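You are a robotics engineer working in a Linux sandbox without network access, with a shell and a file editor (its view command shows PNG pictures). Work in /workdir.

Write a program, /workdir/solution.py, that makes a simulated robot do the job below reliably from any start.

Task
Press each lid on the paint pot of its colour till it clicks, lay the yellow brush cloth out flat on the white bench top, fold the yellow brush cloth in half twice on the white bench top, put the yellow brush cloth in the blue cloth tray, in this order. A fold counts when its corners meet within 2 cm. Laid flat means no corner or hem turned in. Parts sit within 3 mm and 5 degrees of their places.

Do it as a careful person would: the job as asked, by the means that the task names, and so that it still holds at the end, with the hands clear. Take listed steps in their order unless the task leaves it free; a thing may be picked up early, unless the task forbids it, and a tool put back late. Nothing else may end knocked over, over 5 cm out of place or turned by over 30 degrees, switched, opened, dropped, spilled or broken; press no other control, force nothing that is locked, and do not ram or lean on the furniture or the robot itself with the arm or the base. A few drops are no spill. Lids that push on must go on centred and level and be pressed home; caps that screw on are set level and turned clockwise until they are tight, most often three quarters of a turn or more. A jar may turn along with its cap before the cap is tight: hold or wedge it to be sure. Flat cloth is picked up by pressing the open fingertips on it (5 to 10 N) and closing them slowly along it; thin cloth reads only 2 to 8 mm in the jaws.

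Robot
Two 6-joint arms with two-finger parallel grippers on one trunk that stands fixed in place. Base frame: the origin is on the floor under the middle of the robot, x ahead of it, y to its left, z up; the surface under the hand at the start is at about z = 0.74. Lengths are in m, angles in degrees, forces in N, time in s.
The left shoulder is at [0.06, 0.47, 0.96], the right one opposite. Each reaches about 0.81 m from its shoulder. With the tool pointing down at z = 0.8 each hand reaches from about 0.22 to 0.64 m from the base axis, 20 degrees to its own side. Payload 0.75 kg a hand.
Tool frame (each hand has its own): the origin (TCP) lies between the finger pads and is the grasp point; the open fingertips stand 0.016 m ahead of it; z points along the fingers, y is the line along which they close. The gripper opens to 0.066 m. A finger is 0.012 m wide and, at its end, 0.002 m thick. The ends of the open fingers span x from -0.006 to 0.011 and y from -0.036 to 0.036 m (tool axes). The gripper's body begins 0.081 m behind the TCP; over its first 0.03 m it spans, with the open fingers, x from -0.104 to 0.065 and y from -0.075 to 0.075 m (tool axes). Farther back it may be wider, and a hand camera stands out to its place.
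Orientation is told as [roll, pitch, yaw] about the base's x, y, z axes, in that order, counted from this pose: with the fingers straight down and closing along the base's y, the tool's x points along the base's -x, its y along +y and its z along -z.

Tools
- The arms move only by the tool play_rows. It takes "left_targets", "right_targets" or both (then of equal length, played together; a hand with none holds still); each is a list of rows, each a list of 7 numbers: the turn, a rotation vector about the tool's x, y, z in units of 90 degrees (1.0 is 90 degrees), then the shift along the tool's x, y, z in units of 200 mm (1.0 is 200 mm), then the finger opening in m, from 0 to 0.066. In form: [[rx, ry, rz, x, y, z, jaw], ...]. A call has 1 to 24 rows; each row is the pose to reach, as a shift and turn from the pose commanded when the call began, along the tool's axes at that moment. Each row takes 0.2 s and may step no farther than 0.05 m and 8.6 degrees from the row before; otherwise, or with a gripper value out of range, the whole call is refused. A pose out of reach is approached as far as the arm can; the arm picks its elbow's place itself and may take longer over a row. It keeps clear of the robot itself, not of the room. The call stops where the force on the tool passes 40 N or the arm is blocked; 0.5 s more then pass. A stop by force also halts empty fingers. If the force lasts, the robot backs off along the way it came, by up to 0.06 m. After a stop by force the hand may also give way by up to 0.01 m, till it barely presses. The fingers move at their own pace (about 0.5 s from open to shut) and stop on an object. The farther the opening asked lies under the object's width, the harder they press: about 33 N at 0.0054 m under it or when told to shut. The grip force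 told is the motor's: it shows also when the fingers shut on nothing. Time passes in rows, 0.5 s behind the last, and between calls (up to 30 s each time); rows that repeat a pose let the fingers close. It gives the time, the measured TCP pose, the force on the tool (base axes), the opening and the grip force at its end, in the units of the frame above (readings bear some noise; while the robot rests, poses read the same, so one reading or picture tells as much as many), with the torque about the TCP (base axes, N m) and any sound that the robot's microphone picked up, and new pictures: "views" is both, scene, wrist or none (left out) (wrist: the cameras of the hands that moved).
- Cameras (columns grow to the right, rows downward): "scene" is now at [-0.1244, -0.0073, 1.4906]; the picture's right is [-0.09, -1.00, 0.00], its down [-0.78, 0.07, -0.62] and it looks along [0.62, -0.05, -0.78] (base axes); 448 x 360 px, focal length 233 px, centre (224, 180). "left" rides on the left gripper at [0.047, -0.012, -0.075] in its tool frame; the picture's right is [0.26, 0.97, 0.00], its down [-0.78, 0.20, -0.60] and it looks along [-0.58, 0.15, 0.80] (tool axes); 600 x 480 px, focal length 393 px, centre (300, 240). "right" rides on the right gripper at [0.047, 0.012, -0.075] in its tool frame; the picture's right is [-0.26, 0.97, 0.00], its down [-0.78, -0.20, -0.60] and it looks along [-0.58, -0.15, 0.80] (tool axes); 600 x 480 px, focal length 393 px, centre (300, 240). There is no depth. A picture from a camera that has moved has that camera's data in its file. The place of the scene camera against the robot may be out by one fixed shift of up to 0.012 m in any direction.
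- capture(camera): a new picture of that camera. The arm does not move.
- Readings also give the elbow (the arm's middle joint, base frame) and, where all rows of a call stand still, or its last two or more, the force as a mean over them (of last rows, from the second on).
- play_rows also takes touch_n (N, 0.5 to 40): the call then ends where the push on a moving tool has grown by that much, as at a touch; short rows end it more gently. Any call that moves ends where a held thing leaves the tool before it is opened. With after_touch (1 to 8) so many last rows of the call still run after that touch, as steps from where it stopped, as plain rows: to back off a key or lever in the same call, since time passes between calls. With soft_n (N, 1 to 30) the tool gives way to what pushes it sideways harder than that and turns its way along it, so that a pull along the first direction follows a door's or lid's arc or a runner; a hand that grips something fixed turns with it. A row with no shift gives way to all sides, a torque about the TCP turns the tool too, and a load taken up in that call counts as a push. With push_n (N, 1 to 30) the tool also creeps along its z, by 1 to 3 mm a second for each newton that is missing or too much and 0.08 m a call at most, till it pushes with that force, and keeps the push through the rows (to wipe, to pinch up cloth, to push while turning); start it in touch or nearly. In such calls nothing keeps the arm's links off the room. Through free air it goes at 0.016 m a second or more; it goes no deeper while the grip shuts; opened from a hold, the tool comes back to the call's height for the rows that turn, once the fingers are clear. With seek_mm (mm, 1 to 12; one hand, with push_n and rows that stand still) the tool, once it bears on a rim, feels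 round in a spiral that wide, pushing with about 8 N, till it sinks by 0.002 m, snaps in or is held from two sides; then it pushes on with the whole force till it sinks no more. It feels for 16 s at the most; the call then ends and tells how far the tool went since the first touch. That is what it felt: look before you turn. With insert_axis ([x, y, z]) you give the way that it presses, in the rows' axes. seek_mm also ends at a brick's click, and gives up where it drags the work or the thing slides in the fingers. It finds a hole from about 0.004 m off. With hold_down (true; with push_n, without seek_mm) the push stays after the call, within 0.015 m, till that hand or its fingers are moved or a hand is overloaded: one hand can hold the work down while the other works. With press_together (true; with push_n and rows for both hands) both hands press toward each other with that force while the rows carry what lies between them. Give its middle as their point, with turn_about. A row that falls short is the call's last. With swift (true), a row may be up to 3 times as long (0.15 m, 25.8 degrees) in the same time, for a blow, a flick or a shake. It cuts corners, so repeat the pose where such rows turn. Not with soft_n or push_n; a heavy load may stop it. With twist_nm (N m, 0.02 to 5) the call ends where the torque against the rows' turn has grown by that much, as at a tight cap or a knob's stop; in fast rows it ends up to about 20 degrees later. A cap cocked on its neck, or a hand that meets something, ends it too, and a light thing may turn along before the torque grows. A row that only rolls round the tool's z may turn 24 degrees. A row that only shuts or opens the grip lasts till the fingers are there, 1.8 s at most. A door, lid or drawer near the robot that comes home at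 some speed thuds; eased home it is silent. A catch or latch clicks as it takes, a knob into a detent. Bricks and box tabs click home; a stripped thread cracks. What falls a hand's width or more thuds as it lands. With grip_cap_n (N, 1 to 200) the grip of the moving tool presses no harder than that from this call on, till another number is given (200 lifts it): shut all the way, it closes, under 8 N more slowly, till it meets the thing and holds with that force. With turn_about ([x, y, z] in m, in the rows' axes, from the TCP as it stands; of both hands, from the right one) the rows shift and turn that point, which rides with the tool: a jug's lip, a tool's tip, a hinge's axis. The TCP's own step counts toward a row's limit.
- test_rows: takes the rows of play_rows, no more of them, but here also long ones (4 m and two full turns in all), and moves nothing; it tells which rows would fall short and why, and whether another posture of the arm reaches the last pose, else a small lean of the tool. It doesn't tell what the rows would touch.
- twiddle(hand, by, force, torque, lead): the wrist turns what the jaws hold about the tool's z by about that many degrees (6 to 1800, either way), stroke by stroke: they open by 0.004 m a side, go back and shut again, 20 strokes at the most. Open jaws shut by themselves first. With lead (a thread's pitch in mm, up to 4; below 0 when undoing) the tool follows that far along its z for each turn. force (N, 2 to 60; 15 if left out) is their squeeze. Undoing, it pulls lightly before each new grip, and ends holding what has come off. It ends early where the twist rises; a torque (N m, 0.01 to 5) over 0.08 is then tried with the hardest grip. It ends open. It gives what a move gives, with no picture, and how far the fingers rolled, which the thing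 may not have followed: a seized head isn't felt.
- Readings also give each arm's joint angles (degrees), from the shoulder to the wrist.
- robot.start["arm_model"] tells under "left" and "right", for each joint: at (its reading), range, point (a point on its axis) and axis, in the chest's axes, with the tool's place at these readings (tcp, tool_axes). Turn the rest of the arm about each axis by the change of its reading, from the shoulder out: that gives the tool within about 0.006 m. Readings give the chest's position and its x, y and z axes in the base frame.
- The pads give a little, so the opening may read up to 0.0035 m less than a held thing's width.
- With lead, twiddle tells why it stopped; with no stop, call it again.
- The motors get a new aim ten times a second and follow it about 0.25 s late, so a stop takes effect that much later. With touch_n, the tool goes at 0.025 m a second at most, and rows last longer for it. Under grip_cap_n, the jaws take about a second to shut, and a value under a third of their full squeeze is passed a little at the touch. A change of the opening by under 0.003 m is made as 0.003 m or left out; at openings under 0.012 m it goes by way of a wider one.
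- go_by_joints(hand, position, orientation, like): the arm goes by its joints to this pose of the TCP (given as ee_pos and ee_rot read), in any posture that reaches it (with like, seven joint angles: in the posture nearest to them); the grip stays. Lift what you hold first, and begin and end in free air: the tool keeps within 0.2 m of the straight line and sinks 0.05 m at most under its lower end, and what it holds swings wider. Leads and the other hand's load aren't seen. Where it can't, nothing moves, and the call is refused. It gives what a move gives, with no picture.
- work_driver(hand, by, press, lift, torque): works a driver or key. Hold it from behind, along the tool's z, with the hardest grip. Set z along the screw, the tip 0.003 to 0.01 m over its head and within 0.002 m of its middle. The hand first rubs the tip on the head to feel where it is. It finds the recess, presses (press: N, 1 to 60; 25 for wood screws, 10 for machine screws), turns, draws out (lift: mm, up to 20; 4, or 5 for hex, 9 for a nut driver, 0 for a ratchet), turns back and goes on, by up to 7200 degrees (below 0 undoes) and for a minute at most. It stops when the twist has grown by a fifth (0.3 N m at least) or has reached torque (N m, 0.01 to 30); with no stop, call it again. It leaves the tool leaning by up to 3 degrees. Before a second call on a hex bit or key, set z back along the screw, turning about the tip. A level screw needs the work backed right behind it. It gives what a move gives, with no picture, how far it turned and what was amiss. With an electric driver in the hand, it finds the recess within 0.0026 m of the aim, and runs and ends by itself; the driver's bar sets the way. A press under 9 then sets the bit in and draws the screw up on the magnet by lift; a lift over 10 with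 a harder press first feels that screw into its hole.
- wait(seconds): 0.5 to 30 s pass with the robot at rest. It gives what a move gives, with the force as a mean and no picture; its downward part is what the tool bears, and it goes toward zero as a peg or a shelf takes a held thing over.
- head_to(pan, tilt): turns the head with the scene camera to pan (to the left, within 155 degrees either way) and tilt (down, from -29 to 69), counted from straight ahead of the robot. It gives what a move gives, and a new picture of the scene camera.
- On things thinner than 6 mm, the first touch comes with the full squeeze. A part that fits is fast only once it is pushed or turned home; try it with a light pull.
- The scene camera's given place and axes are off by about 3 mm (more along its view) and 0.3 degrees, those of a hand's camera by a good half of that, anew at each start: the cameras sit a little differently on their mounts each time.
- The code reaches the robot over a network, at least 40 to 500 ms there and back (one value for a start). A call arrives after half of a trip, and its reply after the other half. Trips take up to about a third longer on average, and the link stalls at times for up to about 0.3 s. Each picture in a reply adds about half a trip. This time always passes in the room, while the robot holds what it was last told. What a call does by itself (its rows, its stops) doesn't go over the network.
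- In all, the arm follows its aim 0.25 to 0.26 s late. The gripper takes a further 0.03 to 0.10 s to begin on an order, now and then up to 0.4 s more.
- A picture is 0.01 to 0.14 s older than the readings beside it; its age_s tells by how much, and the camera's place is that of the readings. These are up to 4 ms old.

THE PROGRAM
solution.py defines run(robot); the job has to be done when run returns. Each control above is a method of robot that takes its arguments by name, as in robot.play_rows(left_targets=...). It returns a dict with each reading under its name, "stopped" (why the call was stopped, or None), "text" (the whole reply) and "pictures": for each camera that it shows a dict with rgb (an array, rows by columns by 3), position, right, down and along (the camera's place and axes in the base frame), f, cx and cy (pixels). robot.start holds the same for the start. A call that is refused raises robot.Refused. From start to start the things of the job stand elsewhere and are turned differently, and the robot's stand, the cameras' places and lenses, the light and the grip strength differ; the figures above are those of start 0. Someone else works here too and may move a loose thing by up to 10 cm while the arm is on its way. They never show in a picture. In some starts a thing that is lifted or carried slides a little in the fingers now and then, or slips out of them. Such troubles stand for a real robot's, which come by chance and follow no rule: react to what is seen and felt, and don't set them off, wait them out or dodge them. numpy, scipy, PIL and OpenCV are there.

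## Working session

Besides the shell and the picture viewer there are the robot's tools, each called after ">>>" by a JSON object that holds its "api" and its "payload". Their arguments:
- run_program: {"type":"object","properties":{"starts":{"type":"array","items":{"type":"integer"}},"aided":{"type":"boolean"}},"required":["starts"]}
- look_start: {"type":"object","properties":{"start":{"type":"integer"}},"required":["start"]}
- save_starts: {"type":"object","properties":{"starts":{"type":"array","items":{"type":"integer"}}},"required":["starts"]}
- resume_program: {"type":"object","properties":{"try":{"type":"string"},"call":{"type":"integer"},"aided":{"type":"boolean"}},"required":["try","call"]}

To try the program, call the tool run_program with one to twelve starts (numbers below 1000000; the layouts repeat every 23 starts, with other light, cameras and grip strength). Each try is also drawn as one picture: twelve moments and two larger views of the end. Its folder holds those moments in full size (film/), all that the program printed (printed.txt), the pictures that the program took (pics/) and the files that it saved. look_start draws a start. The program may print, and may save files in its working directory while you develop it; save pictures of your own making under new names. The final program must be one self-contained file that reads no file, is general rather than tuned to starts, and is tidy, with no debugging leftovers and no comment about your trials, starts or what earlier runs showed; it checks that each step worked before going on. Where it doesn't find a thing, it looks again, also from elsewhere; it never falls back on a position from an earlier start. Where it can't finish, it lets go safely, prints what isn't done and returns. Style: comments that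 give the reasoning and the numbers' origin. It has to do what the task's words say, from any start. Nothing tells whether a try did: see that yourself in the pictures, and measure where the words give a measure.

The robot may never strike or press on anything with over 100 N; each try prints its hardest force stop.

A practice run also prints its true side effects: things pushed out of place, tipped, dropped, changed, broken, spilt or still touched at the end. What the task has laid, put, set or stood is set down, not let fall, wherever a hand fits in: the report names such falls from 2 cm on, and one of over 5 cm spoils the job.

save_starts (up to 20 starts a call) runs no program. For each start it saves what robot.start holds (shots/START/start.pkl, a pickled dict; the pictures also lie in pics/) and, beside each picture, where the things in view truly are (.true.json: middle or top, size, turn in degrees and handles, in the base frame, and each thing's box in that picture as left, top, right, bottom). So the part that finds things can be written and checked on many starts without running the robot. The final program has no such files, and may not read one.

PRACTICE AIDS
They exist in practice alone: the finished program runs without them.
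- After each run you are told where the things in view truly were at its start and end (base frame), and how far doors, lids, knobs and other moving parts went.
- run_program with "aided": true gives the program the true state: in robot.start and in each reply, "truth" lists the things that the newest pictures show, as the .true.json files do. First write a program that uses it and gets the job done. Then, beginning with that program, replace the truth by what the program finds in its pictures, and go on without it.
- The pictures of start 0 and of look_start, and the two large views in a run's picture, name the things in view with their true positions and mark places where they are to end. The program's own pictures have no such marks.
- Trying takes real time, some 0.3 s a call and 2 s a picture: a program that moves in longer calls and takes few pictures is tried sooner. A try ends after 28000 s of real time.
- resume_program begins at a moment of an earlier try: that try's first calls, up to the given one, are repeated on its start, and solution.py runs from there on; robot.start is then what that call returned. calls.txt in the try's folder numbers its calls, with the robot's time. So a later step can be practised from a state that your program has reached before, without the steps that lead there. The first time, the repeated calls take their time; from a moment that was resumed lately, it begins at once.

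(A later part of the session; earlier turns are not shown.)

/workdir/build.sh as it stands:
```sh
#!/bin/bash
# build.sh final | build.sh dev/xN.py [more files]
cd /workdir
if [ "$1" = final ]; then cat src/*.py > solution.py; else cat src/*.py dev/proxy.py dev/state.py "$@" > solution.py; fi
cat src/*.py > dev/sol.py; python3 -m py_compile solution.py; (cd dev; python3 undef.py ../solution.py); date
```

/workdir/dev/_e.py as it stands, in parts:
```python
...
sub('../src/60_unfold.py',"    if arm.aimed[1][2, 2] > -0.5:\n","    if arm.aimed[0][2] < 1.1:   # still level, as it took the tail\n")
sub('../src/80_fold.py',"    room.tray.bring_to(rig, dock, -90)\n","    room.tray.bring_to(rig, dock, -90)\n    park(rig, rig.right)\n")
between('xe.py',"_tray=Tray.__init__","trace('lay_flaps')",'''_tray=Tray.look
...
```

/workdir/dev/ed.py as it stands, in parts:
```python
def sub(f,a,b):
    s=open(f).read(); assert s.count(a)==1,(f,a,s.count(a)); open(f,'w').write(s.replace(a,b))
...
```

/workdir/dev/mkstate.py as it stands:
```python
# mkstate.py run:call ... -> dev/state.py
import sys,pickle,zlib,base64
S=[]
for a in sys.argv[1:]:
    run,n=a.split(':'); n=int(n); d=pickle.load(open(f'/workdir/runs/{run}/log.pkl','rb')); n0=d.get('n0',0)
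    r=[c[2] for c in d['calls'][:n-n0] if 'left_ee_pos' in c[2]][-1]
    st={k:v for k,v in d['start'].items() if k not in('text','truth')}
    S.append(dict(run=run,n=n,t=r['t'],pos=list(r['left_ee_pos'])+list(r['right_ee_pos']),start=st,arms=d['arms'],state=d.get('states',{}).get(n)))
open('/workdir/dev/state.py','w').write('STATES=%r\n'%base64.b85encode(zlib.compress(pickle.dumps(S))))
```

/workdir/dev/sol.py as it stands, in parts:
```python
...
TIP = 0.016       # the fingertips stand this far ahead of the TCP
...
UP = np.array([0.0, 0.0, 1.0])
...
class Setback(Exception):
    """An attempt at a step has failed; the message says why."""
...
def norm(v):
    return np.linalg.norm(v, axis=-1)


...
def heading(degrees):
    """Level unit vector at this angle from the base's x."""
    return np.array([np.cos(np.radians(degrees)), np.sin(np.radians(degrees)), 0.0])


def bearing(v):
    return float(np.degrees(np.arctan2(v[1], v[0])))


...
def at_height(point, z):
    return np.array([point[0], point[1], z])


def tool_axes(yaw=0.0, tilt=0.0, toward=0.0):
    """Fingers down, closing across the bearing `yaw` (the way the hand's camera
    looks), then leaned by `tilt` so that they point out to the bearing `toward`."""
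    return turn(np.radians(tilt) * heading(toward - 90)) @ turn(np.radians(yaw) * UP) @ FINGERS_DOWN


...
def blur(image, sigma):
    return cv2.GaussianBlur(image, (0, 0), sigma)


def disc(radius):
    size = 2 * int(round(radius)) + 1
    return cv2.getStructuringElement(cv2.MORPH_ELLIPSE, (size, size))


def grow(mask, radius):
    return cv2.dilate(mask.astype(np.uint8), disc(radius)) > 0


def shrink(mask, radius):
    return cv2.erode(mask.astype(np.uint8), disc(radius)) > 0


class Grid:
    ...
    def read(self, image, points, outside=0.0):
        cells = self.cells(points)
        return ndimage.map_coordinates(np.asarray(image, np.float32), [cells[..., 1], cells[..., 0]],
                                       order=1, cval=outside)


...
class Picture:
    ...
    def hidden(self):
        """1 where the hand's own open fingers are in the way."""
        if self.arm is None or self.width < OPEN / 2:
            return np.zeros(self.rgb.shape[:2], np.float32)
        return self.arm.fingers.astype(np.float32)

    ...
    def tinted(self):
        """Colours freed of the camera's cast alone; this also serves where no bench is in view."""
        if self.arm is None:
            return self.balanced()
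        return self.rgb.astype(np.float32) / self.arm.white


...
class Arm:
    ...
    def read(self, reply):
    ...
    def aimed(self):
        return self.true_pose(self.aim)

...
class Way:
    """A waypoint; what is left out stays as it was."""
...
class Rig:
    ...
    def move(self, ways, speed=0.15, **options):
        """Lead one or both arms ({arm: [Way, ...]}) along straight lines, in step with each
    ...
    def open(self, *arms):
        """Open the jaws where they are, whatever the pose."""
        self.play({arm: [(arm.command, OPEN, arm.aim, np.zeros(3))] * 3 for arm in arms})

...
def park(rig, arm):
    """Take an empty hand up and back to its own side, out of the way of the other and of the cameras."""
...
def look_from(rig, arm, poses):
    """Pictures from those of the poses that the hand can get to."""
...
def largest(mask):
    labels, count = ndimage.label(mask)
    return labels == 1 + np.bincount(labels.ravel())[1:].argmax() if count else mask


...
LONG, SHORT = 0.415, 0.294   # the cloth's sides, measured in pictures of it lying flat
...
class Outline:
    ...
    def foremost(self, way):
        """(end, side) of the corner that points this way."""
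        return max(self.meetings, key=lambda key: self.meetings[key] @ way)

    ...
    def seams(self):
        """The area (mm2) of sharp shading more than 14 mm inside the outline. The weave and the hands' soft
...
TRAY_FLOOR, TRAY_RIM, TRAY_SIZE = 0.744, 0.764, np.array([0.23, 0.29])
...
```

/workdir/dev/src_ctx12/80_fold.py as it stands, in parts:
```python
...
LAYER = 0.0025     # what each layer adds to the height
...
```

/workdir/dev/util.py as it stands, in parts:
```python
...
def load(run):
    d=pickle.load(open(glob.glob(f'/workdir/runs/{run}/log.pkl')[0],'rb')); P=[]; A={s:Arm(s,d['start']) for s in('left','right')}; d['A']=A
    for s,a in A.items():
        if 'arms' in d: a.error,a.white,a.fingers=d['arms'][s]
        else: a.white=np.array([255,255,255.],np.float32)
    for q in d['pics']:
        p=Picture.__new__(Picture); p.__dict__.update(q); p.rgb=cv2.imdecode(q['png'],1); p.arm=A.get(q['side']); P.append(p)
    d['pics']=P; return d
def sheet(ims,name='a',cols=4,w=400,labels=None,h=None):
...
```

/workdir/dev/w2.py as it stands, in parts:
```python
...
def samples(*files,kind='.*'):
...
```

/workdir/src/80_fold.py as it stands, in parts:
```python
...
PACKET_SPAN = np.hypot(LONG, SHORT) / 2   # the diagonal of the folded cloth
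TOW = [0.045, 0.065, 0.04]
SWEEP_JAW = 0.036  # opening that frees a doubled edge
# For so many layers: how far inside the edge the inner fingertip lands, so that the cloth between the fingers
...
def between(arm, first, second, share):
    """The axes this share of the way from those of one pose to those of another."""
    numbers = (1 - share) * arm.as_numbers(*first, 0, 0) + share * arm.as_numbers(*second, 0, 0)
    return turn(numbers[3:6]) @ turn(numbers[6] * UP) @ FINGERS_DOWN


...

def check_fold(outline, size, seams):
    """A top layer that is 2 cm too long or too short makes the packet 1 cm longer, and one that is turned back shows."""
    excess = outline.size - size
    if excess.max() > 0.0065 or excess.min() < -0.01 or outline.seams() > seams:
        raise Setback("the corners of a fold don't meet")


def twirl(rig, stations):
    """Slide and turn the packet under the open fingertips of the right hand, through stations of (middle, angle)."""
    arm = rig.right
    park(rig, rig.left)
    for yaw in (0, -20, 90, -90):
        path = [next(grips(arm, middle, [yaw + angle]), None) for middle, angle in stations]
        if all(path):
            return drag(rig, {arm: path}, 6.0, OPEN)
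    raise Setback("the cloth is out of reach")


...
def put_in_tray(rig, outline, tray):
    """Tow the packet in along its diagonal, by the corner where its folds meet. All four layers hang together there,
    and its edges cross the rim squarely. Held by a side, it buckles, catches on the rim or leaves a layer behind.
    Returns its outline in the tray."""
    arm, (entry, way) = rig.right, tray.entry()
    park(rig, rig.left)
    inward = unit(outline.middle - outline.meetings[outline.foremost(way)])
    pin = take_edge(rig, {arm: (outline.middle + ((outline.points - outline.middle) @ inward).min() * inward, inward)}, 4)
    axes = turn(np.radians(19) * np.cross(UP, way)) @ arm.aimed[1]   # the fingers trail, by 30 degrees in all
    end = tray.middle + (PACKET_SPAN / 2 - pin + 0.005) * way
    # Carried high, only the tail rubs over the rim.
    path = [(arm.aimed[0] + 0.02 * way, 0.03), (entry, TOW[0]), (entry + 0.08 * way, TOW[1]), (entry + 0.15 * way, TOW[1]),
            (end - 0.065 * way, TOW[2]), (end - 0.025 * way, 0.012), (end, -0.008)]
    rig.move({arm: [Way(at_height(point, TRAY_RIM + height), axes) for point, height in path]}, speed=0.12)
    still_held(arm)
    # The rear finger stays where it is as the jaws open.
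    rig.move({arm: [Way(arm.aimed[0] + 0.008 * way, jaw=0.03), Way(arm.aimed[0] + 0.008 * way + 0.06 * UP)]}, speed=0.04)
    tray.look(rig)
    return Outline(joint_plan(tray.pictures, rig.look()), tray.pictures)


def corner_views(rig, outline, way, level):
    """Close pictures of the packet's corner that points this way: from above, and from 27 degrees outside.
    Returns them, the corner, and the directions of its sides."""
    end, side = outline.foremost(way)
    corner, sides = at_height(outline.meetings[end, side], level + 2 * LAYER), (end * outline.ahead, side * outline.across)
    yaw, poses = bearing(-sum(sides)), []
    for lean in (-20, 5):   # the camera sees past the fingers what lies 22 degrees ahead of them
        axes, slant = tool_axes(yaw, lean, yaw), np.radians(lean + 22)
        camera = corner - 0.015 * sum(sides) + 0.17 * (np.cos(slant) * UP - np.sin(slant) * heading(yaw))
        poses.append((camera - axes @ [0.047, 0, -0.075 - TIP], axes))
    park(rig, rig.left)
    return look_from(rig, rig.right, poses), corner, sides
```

```bash
cd /workdir && cat src/60_unfold.py src/70_flat.py
```

```text
# ---------------------------------------------------------------- from a heap to the corners of a short side

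TAIL_LEVEL = 0.89                      # a level hand at this height clears the pots
HANG = np.array([0.45, -0.03, 1.37])   # both hands reach under this, and the cloth hangs free
DIAGONAL = 0.41                        # opposite corners hang 0.43 m or more apart, neighbours 0.39 at most
# Ways to offer the jaws to a hanging corner. They grip only over the last 2.5 cm of the fingers.
OFFERS = ((0, 0.016, 0.025), (40, 0.014, 0.033), (0, 0.006, 0.038), (-30, 0.014, 0.033))


def corner_grips(arm, tip, inward):
    """The poses that close along a corner's diagonal, the outer finger on its very tip."""
    point = tip + (OPEN / 2 + 0.004) * inward
    outward = arm.outward(point)
    yaw = outward + wrap(bearing(inward) + 90 - outward, 180)
    return grips(arm, point, yaw + np.array([0, 15, -15, 30, -30]))


def pick_up(rig, outline, room, tip_number):
    """Pinch the heap at one of its sharpest tips, which mostly are corners of the cloth. Layers that were
    folded together hang together, though; without a `tip_number` the top one alone is pinched, lightly
    and well inside. Returns the arm that holds it."""
    inner = outline.points[np.argsort(-outline.depth)[:2000:200]]
    places = [(point - OPEN / 2 * way, way) for point in inner for way in (outline.ahead, outline.across)]
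    force, raised = 4.0, LAYER * min(1 / outline.share - 1, 3)
    if tip_number is not None:
        places, force, raised = outline.tips()[tip_number:2] + places, 7.0, 0.0
    holds = ((arm, pose) for tip, inward in places for arm in (rig.arms if tip[1] > 0.03 else rig.arms[::-1])
             for pose in itertools.islice(corner_grips(arm, tip, inward), 1)
             if room.is_clear(pose[0] + np.outer(np.linspace(-0.035, 0.035, 5), pose[1][:, 1])))
    for arm, (position, axes) in itertools.islice(holds, 4):
        park(rig, rig.other(arm))
        pinch(rig, {arm: (position + raised * UP, axes)}, force)
        if holding(arm):
            return arm
    raise Setback("the cloth can't be pinched up")


def sight_tail(rig, arm):
    """The line from this hand's camera to the lowest cloth that shows, or None; and whether
    the cloth ends there, rather than behind a finger or at the picture's edge."""
    picture = rig.look(arm)
    pixels = np.argwhere(largest(cloth_pixels(picture)[0]))[:, ::-1]
    if len(pixels) < 300:
        return None, False
    rays = unit(picture.rays(pixels))
    lowest = rays[:, 2] < rays[:, 2].min() + 0.004
    u, v = pixels[lowest].mean(0).round().astype(int)
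    covered = grow(np.pad(picture.hidden(), 1, constant_values=1), 5)[v + 1, u + 1]
    return (picture.position, unit(rays[lowest].mean(0))), not covered


def tail_view(arm, tail, aside):
    """The pose from which the camera, under the fingers, is level with `tail`."""
    aside *= -arm.sign
    return tail - 0.19 * heading(arm.outward(tail) + aside), facing(arm, tail, 68, aside)


def meeting_point(lines, top):
    """Where the lines of sight meet; if they don't tell, straight under `top`."""
    across = [np.eye(3) - np.outer(ray, ray) for _, ray in lines] + [0.002 * np.diag([1, 1, 0])]
    through = [origin for origin, _ in lines] + [top]
    return np.linalg.solve(sum(across), sum(a @ p for a, p in zip(across, through)))


def hang(rig, arm, height):
    position = at_height(HANG, height)
    rig.go(arm, position, facing(arm, position), speed=0.2)
    still_held(arm)


def find_tail(rig, holder, aside):
    """Bring the lowest point of the cloth that hangs from `holder` level with the other hand's
    camera, and sight it from two sides."""
    arm = rig.other(holder)
    for _ in range(5):
        line = sight_tail(rig, arm)[0]
        if line is None:   # a short tail hangs above the picture
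            hang(rig, holder, max(holder.position[2] - 0.13, 1.02))
            continue
        tail = meeting_point([line], holder.position)
        hang(rig, holder, np.clip(holder.position[2] + TAIL_LEVEL - tail[2], 1.02, HANG[2]))
        lines = []
        for angle in (0, aside) if aside else (28, 0):
            rig.go(arm, *tail_view(arm, at_height(tail, TAIL_LEVEL), angle))
            line, whole = sight_tail(rig, arm)
            lines += [line] * whole
        if len(lines) == 2:
            return meeting_point(lines, holder.position)
    raise Setback("the hanging cloth isn't seen")


def take_tail(rig, holder, aside, within, overlap):
    """With the other hand, grip the lowest point of the cloth that hangs from `holder`: `within` behind
    the fingertips and `overlap` past them. Returns how far that point is from the holder's fingertips."""
    arm, tail = rig.other(holder), find_tail(rig, holder, aside)
    length = norm(tail - holder.position)
    if tail[2] < TAIL_LEVEL - 0.04:
        raise Setback("the cloth hangs too low")
    # Fingers that come from the side push the cloth away, so it is lowered in between them.
    way = heading(arm.outward(tail) - arm.sign * aside)
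    under = tail - 0.022 * UP + within * way
    rig.move({arm: [Way(under - 0.12 * way, facing(arm, tail, 80, -arm.sign * aside), OPEN), Way(under)]})
    rig.shift(holder, -(0.022 + overlap) * UP, speed=0.1)
    rig.go(arm, jaw=0.0)
    return length


def side_by_side(rig, holder, length, lane):
    """Bring up the hand that has just taken the tail, with slack in the cloth."""
    arm, half = rig.other(holder), np.clip(0.35 * length, 0.045, 0.105)
    places = {hand: np.array([HANG[0], lane + hand.sign * half, 1.03]) for hand in rig.arms}
    rig.move({arm: [Way(places[arm], facing(arm, places[arm], 80))],
              holder: [Way(places[holder] + half * UP, facing(holder, places[holder]))]}, 0.2)
    return places


def leave_to(rig, arm):
    """Let go with the other hand, and hang the cloth up."""
    other = rig.other(arm)
    still_held(arm)
    rig.go(other, jaw=OPEN)
    rig.go(other, [0.36, 0.3 * other.sign, 1.2], tool_axes(), speed=0.2)
    if arm.aimed[0][2] < 1.1:   # still level, as it took the tail
        rig.swing(arm, arm.aimed[0] + 0.15 * UP, facing(arm, arm.aimed[0], 20))
    hang(rig, arm, HANG[2])
    park(rig, other)


def hand_over(rig, holder, length, lane):
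    """Leave the cloth to the hand that has taken its tail."""
    arm = rig.other(holder)
    places = side_by_side(rig, holder, length, lane)
    if length > 0.27:
        # Cloth that falls on the pots snags there, so it is let go of high up, if it is
        # long enough for the other hand to turn its fingers down first.
        rig.swing(arm, places[arm] + 0.12 * UP, facing(arm, places[arm], 20))
        rig.move({hand: [Way(places[hand] + 0.3 * UP, facing(hand, places[hand]))] for hand in rig.arms}, 0.2)
    leave_to(rig, arm)


def jolt(rig, arm):
    """Shake loose the layers that cling to each other."""
    with suppress(Setback):   # near the end of its reach the arm may fall behind, which does no harm
        rig.move({arm: [Way(HANG - depth * UP) for depth in (0.15, 0.01) * 3]}, speed=0.7, swift=True)
    hang(rig, arm, HANG[2])


def hold_diagonal(rig, holder, lane):
    """From a hold anywhere on the cloth to two opposite corners: the lowest point of a hanging
    cloth is a corner, and the lowest under a corner is the opposite one. Returns their distance."""
    rig.rise(holder, 1.0)
    hang(rig, holder, HANG[2])
    # The first hold may be on an edge, from which the cloth hangs almost as long as from a corner.
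    for enough in [DIAGONAL + 0.03] + [DIAGONAL] * 5:
        arm = rig.other(holder)
        jolt(rig, holder)
        view = tail_view(arm, at_height(HANG, TAIL_LEVEL + 0.025), 0)
        rig.swing(arm, *view)   # the wrist has to bend the other way, which it can only by its joints
        rig.wait()
        for aside, within, overlap in OFFERS:
            length = take_tail(rig, holder, aside, within, overlap)
            if holding(arm, 0.0006):
                break
            rig.move({arm: [Way(jaw=OPEN), Way(*tail_view(arm, arm.aimed[0] + 0.04 * UP, aside)), Way(*view)]})
            rig.shift(holder, 0.05 * UP)
        else:
            raise Setback("the hanging corner escapes the fingers")
        if length > enough:
            places = side_by_side(rig, holder, length, lane)
            rig.swing(arm, places[arm] + 0.12 * UP, facing(arm, places[arm], 20))
            still_held(*rig.arms)
            return length
        hand_over(rig, holder, length, lane)
        holder = arm
    raise Setback("no two opposite corners were found")


def shake(rig, middle, apart, give, roll=0.0):
    slack, taut = (middle, abreast(rig, apart - give, 25, roll)), (middle, abreast(rig, apart, 25, roll))
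    lead(rig, taut)
    lead(rig, slack, taut, slack, taut, speed=0.7, swift=True)
    still_held(*rig.arms)


def lay_flaps(rig, length, lane):
    """The other two corners hang from the stretched diagonal as flaps. Trail them onto the bench.
    Returns the tip of the left one, which shares a short side with the left hand, and the way into it."""
    taut = abreast(rig, length)
    for _ in range(3):
        shake(rig, [0.4, lane, 1.06], length + 0.005, 0.2)
        lead(rig, ([0.28, lane, 1.01], taut), ([0.52, lane, 0.84], taut))
        still_held(*rig.arms)
        points = spots(largest(cloth_plan([rig.look()])[0]))
        # By the cloth's proportions it lies 0.085 m left of the middle and trails by 0.1 m or more.
        flap = points[(abs(points[:, 1] - lane - 0.085) < 0.055) & (points[:, 0] < 0.5)]
        if len(flap) > 500:
            return tip_of(flap, -AHEAD)
    raise Setback("the cloth's free corners don't hang down")


def hold_short_side(rig, length, lane):
    """From the diagonal to the two ends of a short side."""
    tip, inward = lay_flaps(rig, length, lane)
    arm = rig.right
    # The corner that is let go of goes away from the flap, so as not to fall on it.
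    rig.shift(arm, 0.06 * AHEAD + 0.06 * LEFT - 0.02 * UP)
    lift_off(rig, arm, jaw=OPEN)
    rig.go(rig.left, axes=side_on(rig.left, 35))
    for _ in range(3):
        position, axes = first(corner_grips(arm, tip, inward))
        rig.travel(arm, position - 0.15 * axes[:, 2] + 0.05 * axes[:, 0], axes, OVER_ALL, OPEN)
        points = spots(cloth_plan([rig.look(arm)])[0])
        points = points[norm(points - tip) < 0.08]
        if len(points) < 100:
            raise Setback("a corner isn't where it was")
        tip, inward = tip_of(points, -inward)
        pinch(rig, {arm: first(corner_grips(arm, tip, inward))})
        if holding(arm, 0.0006):
            break
    still_held(*rig.arms)


# ---------------------------------------------------------------- laying the cloth flat

BENCH_EDGE = 0.21   # x of the bench's front edge
NEAR_EDGE = 0.272   # where the cloth's near edge is laid
HELD_UP = 0.4       # x at which it is held up
ROLLS = (0, 90, 180, -60)   # of the left hand; rolled farther, it couldn't lay the cloth down


def stretch(rig, middle, roll):
    """Draw the hands apart till the cloth between them is taut; the soft wrists then give by
    about 3 mm for each newton. Returns their distance."""
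    for apart in np.arange(0.18, SHORT, 0.025):
        lead(rig, (middle, abreast(rig, apart, 25, roll)), speed=0.2)
        span = norm(rig.left.position - rig.right.position)
        if span < apart - 0.008:
            break
    return span + 0.01


def pull_open(rig, lane, roll):
    """Stretch the held side high up, and shake down what lies over it. Returns the hands' distance."""
    apart = stretch(rig, [HELD_UP, lane, 1.2], roll)
    shake(rig, [HELD_UP, lane, 1.2], apart + 0.01, 0.11, roll)
    return apart


def hanging_widths(rig, lane):
    """The widths of the cloth that is held up, from 0.1 to 0.28 m under the hands."""
    rig.wait(1)
    picture = rig.look()
    ys, zs = np.meshgrid(lane + np.arange(-0.25, 0.25, 0.002), np.arange(0.92, 1.1, 0.01))
    pixels = picture.pixels(np.dstack([np.full_like(ys, HELD_UP), ys, zs])).astype(np.float32)
    cloth = cv2.remap(largest(cloth_pixels(picture)[0]).astype(np.float32), pixels, None, cv2.INTER_LINEAR)
    return cloth.sum(1) * 0.002


def hold_up(rig, lane):
    """Hold up the side that the hands have by its ends. A corner that is held twisted wraps 5 cm or more of
    its side round, so the left hand is rolled till the sheet shows its width. Returns the hands'
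    distance and that roll, or None if the sheet stays narrow."""
    lead(rig, ([HELD_UP, lane, 0.98], abreast(rig, 0.18, 25)), speed=0.2)
    for roll in ROLLS:
        apart = pull_open(rig, lane, roll)
        widths = hanging_widths(rig, lane)
        if widths.min() > SHORT - 0.044:
            return apart, roll
        if np.median(widths) < 0.6 * SHORT:   # short or pointed: these aren't the ends of a short side
            break
    return None


def hold_open(rig, holder, lane):
    """From any hold to the whole sheet hanging by a short side; where that fails, the search begins
    anew from the right hand's corner. Returns the hands' distance and the left one's roll."""
    for _ in range(4):
        hold_short_side(rig, hold_diagonal(rig, holder, lane), lane)
        hold = hold_up(rig, lane)
        if hold:
            return hold
        lead(rig, ([HANG[0], lane, 1.32], abreast(rig, 0.2, 25)), speed=0.2)
        holder = rig.right
        leave_to(rig, holder)
    raise Setback("the cloth doesn't hang open")


def lay_out(rig, lane, apart, roll):
    """Lay the hanging cloth from far to near, and let go of it at the bench's edge."""
    stance = abreast(rig, apart, 15, max(roll, 0))   # rolled the other way, the hand would meet the trunk
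    lay(rig, stance, [0.675, lane], [0.27, lane], LONG - 0.05)
    lead(rig, ([0.232, lane, BENCH_Z + 0.02], turned(stance, turn(np.radians(28) * LEFT))), speed=0.08)
    lift_off(rig, *rig.arms, jaw=OPEN)


def take_near_end(rig, outline):
    """Pinch the hem at both near corners, the outer finger just on the cloth."""
    along = unit(outline.corner(-1, 1) - outline.corner(-1, -1))
    inward = np.cross(along, UP)
    points = {arm: outline.corner(-1, arm.sign) + (OPEN / 2 + 0.003) * inward - arm.sign * 0.014 * along
              for arm in rig.arms}
    deeper = max(0.0, ROBOT_FRONT + 0.078 - min(point[0] for point in points.values()))
    pinch(rig, {arm: grip_along(arm, points[arm] + deeper * inward, inward) for arm in rig.arms})
    still_held(*rig.arms)


def across_at(outline, x):
    """For each side, points of the cloth at this x, from its edge to its middle."""
    ys = outline.points[(abs(outline.points[:, 0] - x) < PLAN.step) & (outline.depth > 0.02), 1]
    if not len(ys):
        raise Setback("the cloth doesn't reach the bench's edge")
    return {1: np.linspace([x, ys.max(), 0], [x, ys.mean() + 0.06, 0], 4),
            -1: np.linspace([x, ys.min(), 0], [x, ys.mean() - 0.06, 0], 4)}


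def hang_over_edge(rig, outline, room):
    """Slide the near end over the bench's edge, where it hangs out straight. Two thirds of the
    cloth's length stay on top and hold it there. Returns how far it was moved."""
    far = min(outline.corner(1, side)[0] for side in (1, -1))
    total = max(far - (BENCH_EDGE + 2 / 3 * LONG), 0.0)
    count, moved = int(np.ceil(total / 0.1)), 0.0
    for _ in range(count):   # a longer piece would ruck up ahead of the fingers
        step = total / count
        points = across_at(outline, BENCH_EDGE + 0.02 + step + moved)
        drag(rig, {arm: stroke(arm, room, [(point + (farther - moved) * AHEAD, point + (farther - moved - step) * AHEAD)
                                           for farther in (0, 0.025, 0.05) for point in points[arm.sign]])
                   for arm in rig.arms})
        moved += step
    return moved


def draw_back(rig, outline, room, moved):
    """Draw the cloth by its far corners to its place in the lane."""
    tips, lane = {side: outline.corner(1, side) - moved * AHEAD for side in (1, -1)}, room.lane
    along = unit(tips[1] - tips[-1])
    half = min(norm(tips[1] - tips[-1]), SHORT) / 2 + 0.009   # the soft arms then keep the far hem taut
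    places = [*itertools.product((0.025, 0.05, 0.08), (0.03, 0.045, 0.06, 0.08, 0.1)), (0.025, 0.15), (0.025, 0.2)]
    drag(rig, {arm: stroke(arm, room, [(tips[arm.sign] + back * np.cross(UP, along) - arm.sign * inset * along,
                                        np.array([NEAR_EDGE + LONG - back, lane + arm.sign * (half - inset), 0]))
                                       for inset, back in places])
               for arm in rig.arms})


def is_ready(outline, lane):
    """Whether it lies flat, and in its place in the lane."""
    off = outline.points.mean(0)[:2] - [NEAR_EDGE + LONG / 2, lane]
    room_for_hands = min(outline.corner(-1, side)[0] for side in (1, -1)) > ROBOT_FRONT + 0.072
    return outline.is_flat() and abs(outline.yaw) < 8 and norm(off) < 0.035 and room_for_hands


def straighten(rig, outline, room):
    """Hang the rumpled near end over the edge and draw it back; once more if it alone is still at fault."""
    for _ in range(2):
        draw_back(rig, outline, room, hang_over_edge(rig, outline, room))
        outline = look_at_cloth(rig, room.lane)
        if outline.is_flat() or not outline.whole_end(1):
            break
    return outline


def spread(rig, room, attempt, layered):
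    """One go at laying the cloth flat from however it lies. Returns its outline.

    Laid down by a short side, the trailing end comes out straight and the held end rumpled; that one is
    then straightened over the bench's edge. A corner that was held twisted leaves a flap along the side;
    for that the cloth is taken by its near end and laid again. Creases that outlast this call for a new start."""
    lane = room.lane
    outline = look_at_cloth(rig, lane)
    if not outline.is_flat() or attempt % 3 == 2:
        holder = pick_up(rig, outline, room, None if layered or attempt % 4 == 2 else int(attempt % 4 == 3))
        hold = hold_open(rig, holder, lane)
        for relays_left in (1, 0):
            lay_out(rig, lane, *hold)
            outline = look_at_cloth(rig, lane)
            if outline.share < 0.72:   # a flap this wide doesn't hang out
                break
            outline = straighten(rig, outline, room)
            if outline.is_flat() or not relays_left or outline.width(-1) < SHORT - 0.04:
                break
            take_near_end(rig, outline)
            hold = hold_up(rig, lane) or (pull_open(rig, lane, 0), 0)
    for _ in range(2):
        if outline.is_flat() and not is_ready(outline, lane):
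            draw_back(rig, outline, room, 0.0)
            outline = look_at_cloth(rig, lane)
    if not is_ready(outline, lane):
        raise Setback("the cloth doesn't lie flat")
    return outline
```

```bash
cd /workdir && cp -r src dev/src_ctx19 && cat dev/w4.py | head -30; cat dev/x37.py; cat dev/ed.py; grep -n "def look_from" -A22 src/*.py; grep -n "def park" -A16 src/*.py
```

```text
from w2 import *
import sys
STEP=.0004
def corners_in(picture,corner,ways,dbg=None,T1=.010,RAY=.006):
    reach=np.arange(-.07,.025,STEP)
    places=at_height(corner,corner[2])+reach[:,None,None]*ways[0]+reach[:,None]*ways[1]
    red,green,blue=cv2.remap(picture.tinted(),picture.pixels(places).astype(np.float32),None,cv2.INTER_LINEAR,borderMode=cv2.BORDER_REPLICATE).transpose(2,0,1)
    yellow=blur((np.minimum(red,green)-blue)/(np.maximum(red,green)+.03),1.2)
    cloth=ndimage.binary_fill_holes(largest(shrink(yellow>.5*np.percentile(yellow[:100,:100],50),1))); cloth=grow(cloth,1)
    circle=disc(.0028/STEP).astype(np.float32)
    share=np.where(cloth,cv2.filter2D(cloth.astype(np.float32),-1,circle/circle.sum()),1)
    tips=(share==ndimage.minimum_filter(share,9))&(share<.385)
    light=np.log(red+green+.05)
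    hems=[]
    for axis in (0,1):
        g=ndimage.gaussian_filter(light,np.roll([1.3,3.5],axis),np.roll([1,0],axis))
        h=ndimage.gaussian_filter(light,np.roll([1.3,3.5],axis),np.roll([2,0],axis))
        e=np.hypot(g*.5,1.5*h)
        noise=np.median(e[:110,:110][shrink(cloth,8)[:110,:110]]) if shrink(cloth,8)[:110,:110].any() else 0
        E=((e>max(T1*.3,4*noise))&cloth)|(cloth&~ndimage.binary_erosion(cloth,np.ones(np.roll([5,1],axis)),border_value=1)&(abs(ndimage.gaussian_filter(cloth*1.,2,np.roll([1,0],axis)))>.13))
        E=ndimage.maximum_filter1d(E,3,axis); n=int(RAY/STEP)|1
        hems.append(ndimage.minimum_filter1d(E,n,1-axis,origin=n//2))
    meet=hems[0]&hems[1]
    lab,n=ndimage.label(meet); pts=[ndimage.center_of_mass(lab==k+1) for k in range(n)]
    found=np.array(pts+list(np.argwhere(tips))).reshape(-1,2)
    found=found[(found.min(1)>25)]
    if dbg is not None:
        im=np.dstack([red,green,blue])*200; v=im.copy(); v[hems[0]]*=[1,.5,1]; v[hems[1]]*=[.5,1,1]
        v=cv2.resize(v.astype(np.float32),None,fx=2,fy=2)
        for q in found: cv2.circle(v,(int(q[1]*2),int(q[0]*2)),4,(0,0,255),-1)
def views(rig,o,way,level,t):
    PX.tag='above'+t
    try: P,c,s=corner_views(rig,o,way,level); say('VIEWS',t,len(P),'corner',c.round(4).tolist(),'sides',np.round(s,4).tolist())
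    finally: PX.tag=''
def main(robot):
    CAP[0]=1500
    rig=Rig(robot); k=layout(); cycle=0; layered=False
    quick_calibrate(rig); room=truth_room(rig)
    for attempt in range(20):
        try:
            was,layered=layered,False
            room.clear(rig); o=spread(rig,room,attempt,was); layered=True
            cycle+=1; v=((0,1,2,5,6,9,11,12,14,15,16,22).index(k)+cycle)%2; TOW[:]=[(.045,.065,.04),(.03,.035,.022)][v]; say('VARIANT',k,TOW)
            o=fold_first(rig,o,room.lane); passes(o,(LONG/2-.002,SHORT+.002),80)
            if F['flat']>.03: raise Setback('bad fold 1')
            o=turn_half_fold(rig,o,room)
            o=fold_second(rig,o,room.lane); passes(o,(SHORT/2+.002,LONG/2),400)
            if F['flat']>.06: raise Setback('bad fold 2')
            views(rig,o,heading(-50),BENCH_Z,'bench')
            o=turn_to_tray(rig,o,room)
            o=put_in_tray(rig,o,room.tray); say('INTRAY',(o.size*1000).round(),'yaw %.0f'%o.yaw,'inside %.3f'%room.tray.inside(o.points).min(),'seams',o.seams()); views(rig,o,-room.tray.entry()[1],TRAY_FLOOR,'tray')
            room.restore(rig); note('restored'); put_down(rig,room.lane); say('RESTORED'); return
        except Setback: pass
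        except robot.Refused as e: say('REFUSED',e)
        except (KeyError,ValueError,IndexError,TypeError) as e: say('Error',traceback.format_exc()[-600:])
        put_down(rig,room.lane)
def sub(f,a,b):
    s=open(f).read(); assert s.count(a)==1,(f,a,s.count(a)); open(f,'w').write(s.replace(a,b))
def between(f,a,b,new):
    s=open(f).read(); i=s.index(a); j=s.index(b,i) if b else len(s); open(f,'w').write(s[:i]+new+s[j:])
src/20_calib.py:115:def look_from(rig, arm, poses):
src/20_calib.py-116-    """Pictures from those of the poses that the hand can get to."""
src/20_calib.py-117-    pictures = []
src/20_calib.py-118-    rig.rise(arm, 0.9)
src/20_calib.py-119-    for pose in poses:
src/20_calib.py-120-        try:
src/20_calib.py-121-            rig.swing(arm, *pose)
src/20_calib.py-122-        except Setback:
src/20_calib.py-123-            continue
src/20_calib.py-124-        rig.wait()
src/20_calib.py-125-        pictures.append(rig.look(arm))
src/20_calib.py-126-    return pictures
src/20_calib.py-127-
src/20_calib.py-128-
src/20_calib.py-129-def calibrate(rig):
src/20_calib.py-130-    pictures = []
src/20_calib.py-131-    for arm in rig.arms:
src/20_calib.py-132-        park(rig, arm)
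src/20_calib.py-133-    # If the bench shows too little (glare), look again from poses a little to the side.
src/20_calib.py-134-    for aside in (0.0, 0.03, -0.03):
src/20_calib.py-135-        for arm in rig.arms:
src/20_calib.py-136-            for (x, y, z), yaw, tilt in CALIBRATION_POSES:
src/20_calib.py-137-                position = np.array([x - abs(aside), arm.sign * (y + aside), z])
src/20_calib.py:104:def park(rig, arm):
src/20_calib.py-105-    """Take an empty hand up and back to its own side, out of the way of the other and of the cameras."""
src/20_calib.py-106-    place = np.array([0.32, 0.42 * arm.sign, 1.02])
src/20_calib.py-107-    if norm(arm.aimed[0] - place) > 0.001:
src/20_calib.py-108-        with suppress(Setback):
src/20_calib.py-109-            rig.rise(arm, 0.9)
src/20_calib.py-110-        rig.swing(arm, place, tool_axes())
src/20_calib.py-111-    if arm.jaw < OPEN:
src/20_calib.py-112-        rig.open(arm)
src/20_calib.py-113-
src/20_calib.py-114-
src/20_calib.py-115-def look_from(rig, arm, poses):
src/20_calib.py-116-    """Pictures from those of the poses that the hand can get to."""
src/20_calib.py-117-    pictures = []
src/20_calib.py-118-    rig.rise(arm, 0.9)
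src/20_calib.py-119-    for pose in poses:
src/20_calib.py-120-        try:
```

```bash
cd /workdir && python3 - <<'E'
import sys; sys.path.insert(0,'dev')
from ed import *
f='src/80_fold.py'
s=open(f).read()
i=s.index('\n\ndef corner_views'); s=s[:i]; open(f,'w').write(s)
sub(f,'TOW = [0.045, 0.065, 0.04]\n','')
between(f,'    end = tray.middle + (PACKET_SPAN','    rig.move({arm: [Way(at_height(point, TRAY_RIM','''    end = tray.middle + (PACKET_SPAN / 2 - pin + 0.012) * way   # the tail lags by a centimetre
    # Carried high, only the tail rubs over the rim.
    path = [(arm.aimed[0] + 0.02 * way, 0.03), (entry, 0.045), (entry + 0.08 * way, 0.065), (entry + 0.15 * way, 0.065),
            (end - 0.065 * way, 0.04), (end - 0.025 * way, 0.012), (end, -0.008)]
''')
between(f,'def check_fold','def twirl','')
open('src/85_check.py','w').write('''

# ---------------------------------------------------------------- checking the folds

HALVED, QUARTERED = np.array([LONG / 2 - 0.002, SHORT + 0.002]), np.array([SHORT / 2 + 0.002, LONG / 2])
MEET = 0.02      # how near the task wants the corners
FINE = 0.0004    # m per cell in close views


def is_folded(outline, size, seams):
    """A top layer that is 2 cm too long or short makes the packet 1 cm longer, and one that is turned back shows."""
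    excess = np.sort(outline.size) - size
    return excess.max() < 0.0065 and excess.min() > -0.01 and outline.seams() <= seams


def close_up(picture, corner, sides):
    """The 6 cm before a corner, seen square on: the shading, where it is cloth, and where no finger hides it."""
    reach = np.arange(-0.06, 0.02, FINE)
    pixels = picture.pixels(corner + reach[:, None, None] * sides[0] + reach[:, None] * sides[1]).astype(np.float32)
    red, green, blue = cv2.remap(picture.tinted(), pixels, None, cv2.INTER_LINEAR).transpose(2, 0, 1)
    free = shrink(cv2.remap(1 - picture.hidden(), pixels, None, cv2.INTER_LINEAR) > 0.99, 3)
    yellow = blur((np.minimum(red, green) - blue) / (np.maximum(red, green) + 0.03), 1.2)
    cloth = ndimage.binary_fill_holes(grow(largest(shrink(yellow > np.percentile(yellow, 75) / 2, 1)), 1))
    return np.log(red + green + 0.05), cloth, free


def tip_spread(_, cloth, free):
    """Corners that don't meet stick out of the outline one by one. Returns how far apart those tips are."""
    circle = disc(7).astype(np.float32)
    share = np.where(cloth, cv2.filter2D((cloth | ~free).astype(np.float32), -1, circle / circle.sum()), 1)
    tips = np.argwhere((share == ndimage.minimum_filter(share, 9)) & (share < 0.41) & shrink(free, 7))
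    return norm(tips[:, None] - tips).max(initial=0) * FINE


def hem_inset(light, cloth, free):
    """A layer that falls short ends inside the outline, where a thin dark line under its hem gives it away.
    Returns how far from the last columns of cloth such a line, 14 mm long or more, comes to the corner."""
    valley, inner = ndimage.gaussian_filter(light, (3, 1.4), (0, 2)), shrink(cloth & free, 5)
    if not inner.any():
        return 0.0
    lines = ndimage.label((valley > max(5 * np.median(abs(valley[inner])), 0.002)) & inner, np.ones((3, 3)))[0]
    edge = np.percentile([np.flatnonzero(row).max() for row in cloth[cloth.any(1)][-75:]], 80)
    insets = [edge - np.flatnonzero(lines[rows.stop - 2] == label).mean()
              for label, (rows, columns) in enumerate(ndimage.find_objects(lines), 1)
              if rows.stop > 75 and rows.stop - rows.start > max(35, (columns.stop - columns.start) / 0.6)]
    return max(insets, default=0.0) * FINE


def corners_meet(rig, outline, way, level):
    """Look closely at the packet's corner that points this way: from above, and from 24 degrees outside,
    under the hems. The inset of a hem reads up to 3 mm too large, as the layers lie at different heights."""
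    end, side = outline.foremost(way)
    corner = at_height(outline.meetings[end, side], level + 2 * LAYER)
    sides = end * outline.ahead, side * outline.across
    yaw, poses = bearing(-sum(sides)), []
    for lean in (-17, 5):   # the camera sees past the fingers what lies 19 degrees ahead of them
        axes, slant = tool_axes(yaw, lean, yaw), np.radians(lean + 19)
        camera = corner - 0.015 * sum(sides) + 0.17 * (np.cos(slant) * UP - np.sin(slant) * heading(yaw))
        poses.append((camera - axes @ [0.047, -0.008, -0.075 - TIP], axes))
    park(rig, rig.left)
    views = [close_up(picture, corner, sides) for picture in look_from(rig, rig.right, poses)]
    if not views:
        raise Setback("the corners can't be seen")
    inset = np.hypot(hem_inset(*views[-1]), hem_inset(*(image.T for image in views[-1])))
    return max(tip_spread(*views[0]), inset - 0.003) < MEET - 0.0005
''')
E
cat dev/util.py | head -40; grep -h "VIEWS" runs/058_start*/printed.txt | head -20
```

```text
import pickle,numpy as np,cv2,glob
from sol import *
np.set_printoptions(suppress=True,linewidth=200,precision=4)
class FakeArm:
    def __init__(s,side): s.side=side; s.sign=1 if side=='left' else -1
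def load(run):
    d=pickle.load(open(glob.glob(f'/workdir/runs/{run}/log.pkl')[0],'rb')); P=[]; A={s:Arm(s,d['start']) for s in('left','right')}; d['A']=A
    for s,a in A.items():
        if 'arms' in d: a.error,a.white,a.fingers=d['arms'][s]
        else: a.white=np.array([255,255,255.],np.float32)
    for q in d['pics']:
        p=Picture.__new__(Picture); p.__dict__.update(q); p.rgb=cv2.imdecode(q['png'],1); p.arm=A.get(q['side']); P.append(p)
    d['pics']=P; return d
def sheet(ims,name='a',cols=4,w=400,labels=None,h=None):
    T=[]; h=h or int(w*ims[0].shape[0]/ims[0].shape[1])
    for k,im in enumerate(ims):
        if im.dtype==bool: im=im*255
        im=np.clip(im,0,255).astype(np.uint8)
        if im.ndim==2: im=np.dstack([im]*3)
        im=np.ascontiguousarray(im[:,:,::-1])
        im=cv2.resize(im,(w,h),interpolation=cv2.INTER_AREA if w<im.shape[1] else cv2.INTER_CUBIC)
        cv2.putText(im,str(labels[k] if labels else k),(4,16),0,0.5,(0,0,255),2); T.append(im)
    while len(T)%cols: T.append(T[0]*0)
    cv2.imwrite(f'/workdir/dev/{name}.png',np.vstack([np.hstack(T[i:i+cols]) for i in range(0,len(T),cols)]))
def show(runs,cols=4,w=400,f=lambda p:True,name='a'):
    P=[p for r in runs.split() for p in load(r)['pics'] if p.tag and f(p)]
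    sheet([p.rgb[90:290,100:350] if p.side=='scene' else p.rgb for p in P],name,cols,w,[f'{p.n} {p.tag}' for p in P])
def ortho(P,G,z=.742):
    """blend of the two hand pictures, seen from above"""
    im=[np.dstack([p.from_above(p.balanced()[...,k]*235,G,z) for k in range(3)]) for p in P]
    h=[p.from_above(1-p.hidden(),G,z) for p in P]; w=np.linspace(0,1,G.shape[1])[None,:]
    wa=h[0]*(w+.01)**6; wb=h[1]*(1.01-w)**6
    return ((im[0]*wa[...,None]+im[1]*wb[...,None])/(wa+wb+1e-12)[...,None])[::-1,::-1]
def looks(run,tags):
    P=load(run)['pics']
    return [(P[i],P[i+1],P[i+2]) for i in range(len(P)-2) if P[i].side=='left' and P[i+1].side=='right' and P[i+2].side=='scene' and re.fullmatch(tags,P[i].tag)]
```

```bash
cd /workdir && sed -i 's/camera - axes @ \[0.047, -0.008, -0.075 - TIP\]/camera - axes @ [0.047, -0.02, -0.075 - TIP]/' src/85_check.py && ./build.sh final && cd dev && cat > w7.py <<'E'
from w2 import *
import ast
logs={}
def views(run):
    if run not in logs:
        d=pickle.load(open(f'/workdir/runs/{run}/log.pkl','rb')); logs[run]=[l for k in d if k in('log','said','lines','text') for l in (d[k] if isinstance(d[k],list) else d[k].split('\n')) if 'VIEWS' in str(l)]
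        if not logs[run]: print(list(d))
    return logs[run]
ims=[];lab=[];cnt={}
for s in samples('ver_058.pkl',kind='above.*'):
    k=cnt[s['run']]=cnt.get(s['run'],-1)+1; L=views(s['run'])
    if not L: break
    l=str(L[k]); c=np.array(ast.literal_eval(re.search(r'corner (\[.*?\])',l)[1])); w=np.array(ast.literal_eval(re.search(r'sides (\[\[.*?\]\])',l)[1]))
    P=[p for p in s['P'] if p.side!='scene']
    V=[close_up(p,c,w) for p in P]
    r=tip_spread(*V[0])*1000,hem_inset(*V[-1])*1000,hem_inset(*(a.T for a in V[-1]))*1000
    print(s['run'],s['kind'],'true %.0f/%.0f'%(s['d2'],s['d3']),np.round(r),len(P))
    for p,(Lg,M,Fr) in zip(P,V):
        im=np.dstack([np.exp(Lg)*100]*3); im[M]*=[1,1,.5]; im[~Fr]*=[1,.3,.3]; ims.append(im); lab.append(s['run'][4:]+s['kind'][5:])
sheet(ims,'a',8,200,lab)
E
python3 w7.py
```

```text
undefined check_fold in do_cloth
unused: ['HALVED', 'QUARTERED', 'corners_meet', 'is_folded', 'run']
long lines: [316, 880, 2029, 2136, 2157, 2170, 2191, 2200]
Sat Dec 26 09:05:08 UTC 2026
['pics', 'calls', 'states', 'n0', 'start', 'notes', 'arms']Traceback (most recent call last):
  File "/workdir/dev/w7.py", line 20, in <module>
    sheet(ims,'a',8,200,lab)
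    ~~~~~^^^^^^^^^^^^^^^^^^^
  File "/workdir/dev/util.py", line 15, in sheet
    T=[]; h=h or int(w*ims[0].shape[0]/ims[0].shape[1])
                       ~~~^^^
IndexError: list index out of range
```

```bash
cd /workdir/dev && grep -n "def say" -A4 proxy.py; sed -i "s/('log','said','lines','text')/('notes',)/" w7.py && python3 w7.py
```

```text
33:def say(*a): print('[%d %.0f/%.0f]'%(PX.n,PX.t,time.time()-PX.t0),*map(fmt,a),file=LOG,flush=True)
34-_look=Rig.look
35-def _look2(s,arm=None):
36-    p=_look(s,arm); p.n=PX.n; p.truth={t['name']:t for t in PX.log[-1][2].get('truth') or []}; p.tag=getattr(PX,'__dict__').get('tag','')
37-    d={k:v for k,v in p.__dict__.items() if k in('focal','centre','told','position','axes','joints','width','tip','tool','n','truth','tag')}
['pics', 'calls', 'states', 'n0', 'start', 'notes', 'arms']Traceback (most recent call last):
  File "/workdir/dev/w7.py", line 20, in <module>
    sheet(ims,'a',8,200,lab)
    ~~~~~^^^^^^^^^^^^^^^^^^^
  File "/workdir/dev/util.py", line 15, in sheet
    T=[]; h=h or int(w*ims[0].shape[0]/ims[0].shape[1])
                       ~~~^^^
IndexError: list index out of range
```

```bash
cd /workdir/dev && ls ../runs/058_start0* | head -20; grep -n "LOG *=" proxy.py; python3 - <<'E'
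import sys; sys.path.insert(0,'.')
from ed import *
between('w7.py','        d=pickle.load','    return logs','''        logs[run]=[l for f in glob.glob(f'/workdir/runs/{run}/*.txt') for l in open(f) if 'VIEWS' in l]
''')
E
python3 w7.py
```

```text
27:LOG=open('log.txt','w'); PX=None; PICS=[]; NOTES=[]
058_start24 abovebench true 9/11 [ 8. 12.  8.] 2
058_start24 abovebench true 9/11 [0. 0. 0.] 1ls: cannot access '../runs/058_start0*': No such file or directory
Traceback (most recent call last):
  File "/workdir/dev/w7.py", line 12, in <module>
    l=str(L[k]); c=np.array(ast.literal_eval(re.search(r'corner (\[.*?\])',l)[1])); w=np.array(ast.literal_eval(re.search(r'sides (\[\[.*?\]\])',l)[1]))
          ~^^^
IndexError: list index out of range
```

```bash
cd /workdir/dev && python3 - <<'E'
import sys; sys.path.insert(0,'.')
from ed import *
sub('w7.py',"    k=cnt[s['run']]","    if len([p for p in s['P'] if p.side!='scene'])<2: continue\n    k=cnt[s['run']]")
E
python3 w7.py
```

```text
058_start24 abovebench true 9/11 [ 8. 12.  8.] 2
058_start24 abovetray true 10/13 [ 6.  0. 10.] 2Traceback (most recent call last):
  File "/workdir/dev/w7.py", line 13, in <module>
    l=str(L[k]); c=np.array(ast.literal_eval(re.search(r'corner (\[.*?\])',l)[1])); w=np.array(ast.literal_eval(re.search(r'sides (\[\[.*?\]\])',l)[1]))
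          ~^^^
IndexError: list index out of range
```

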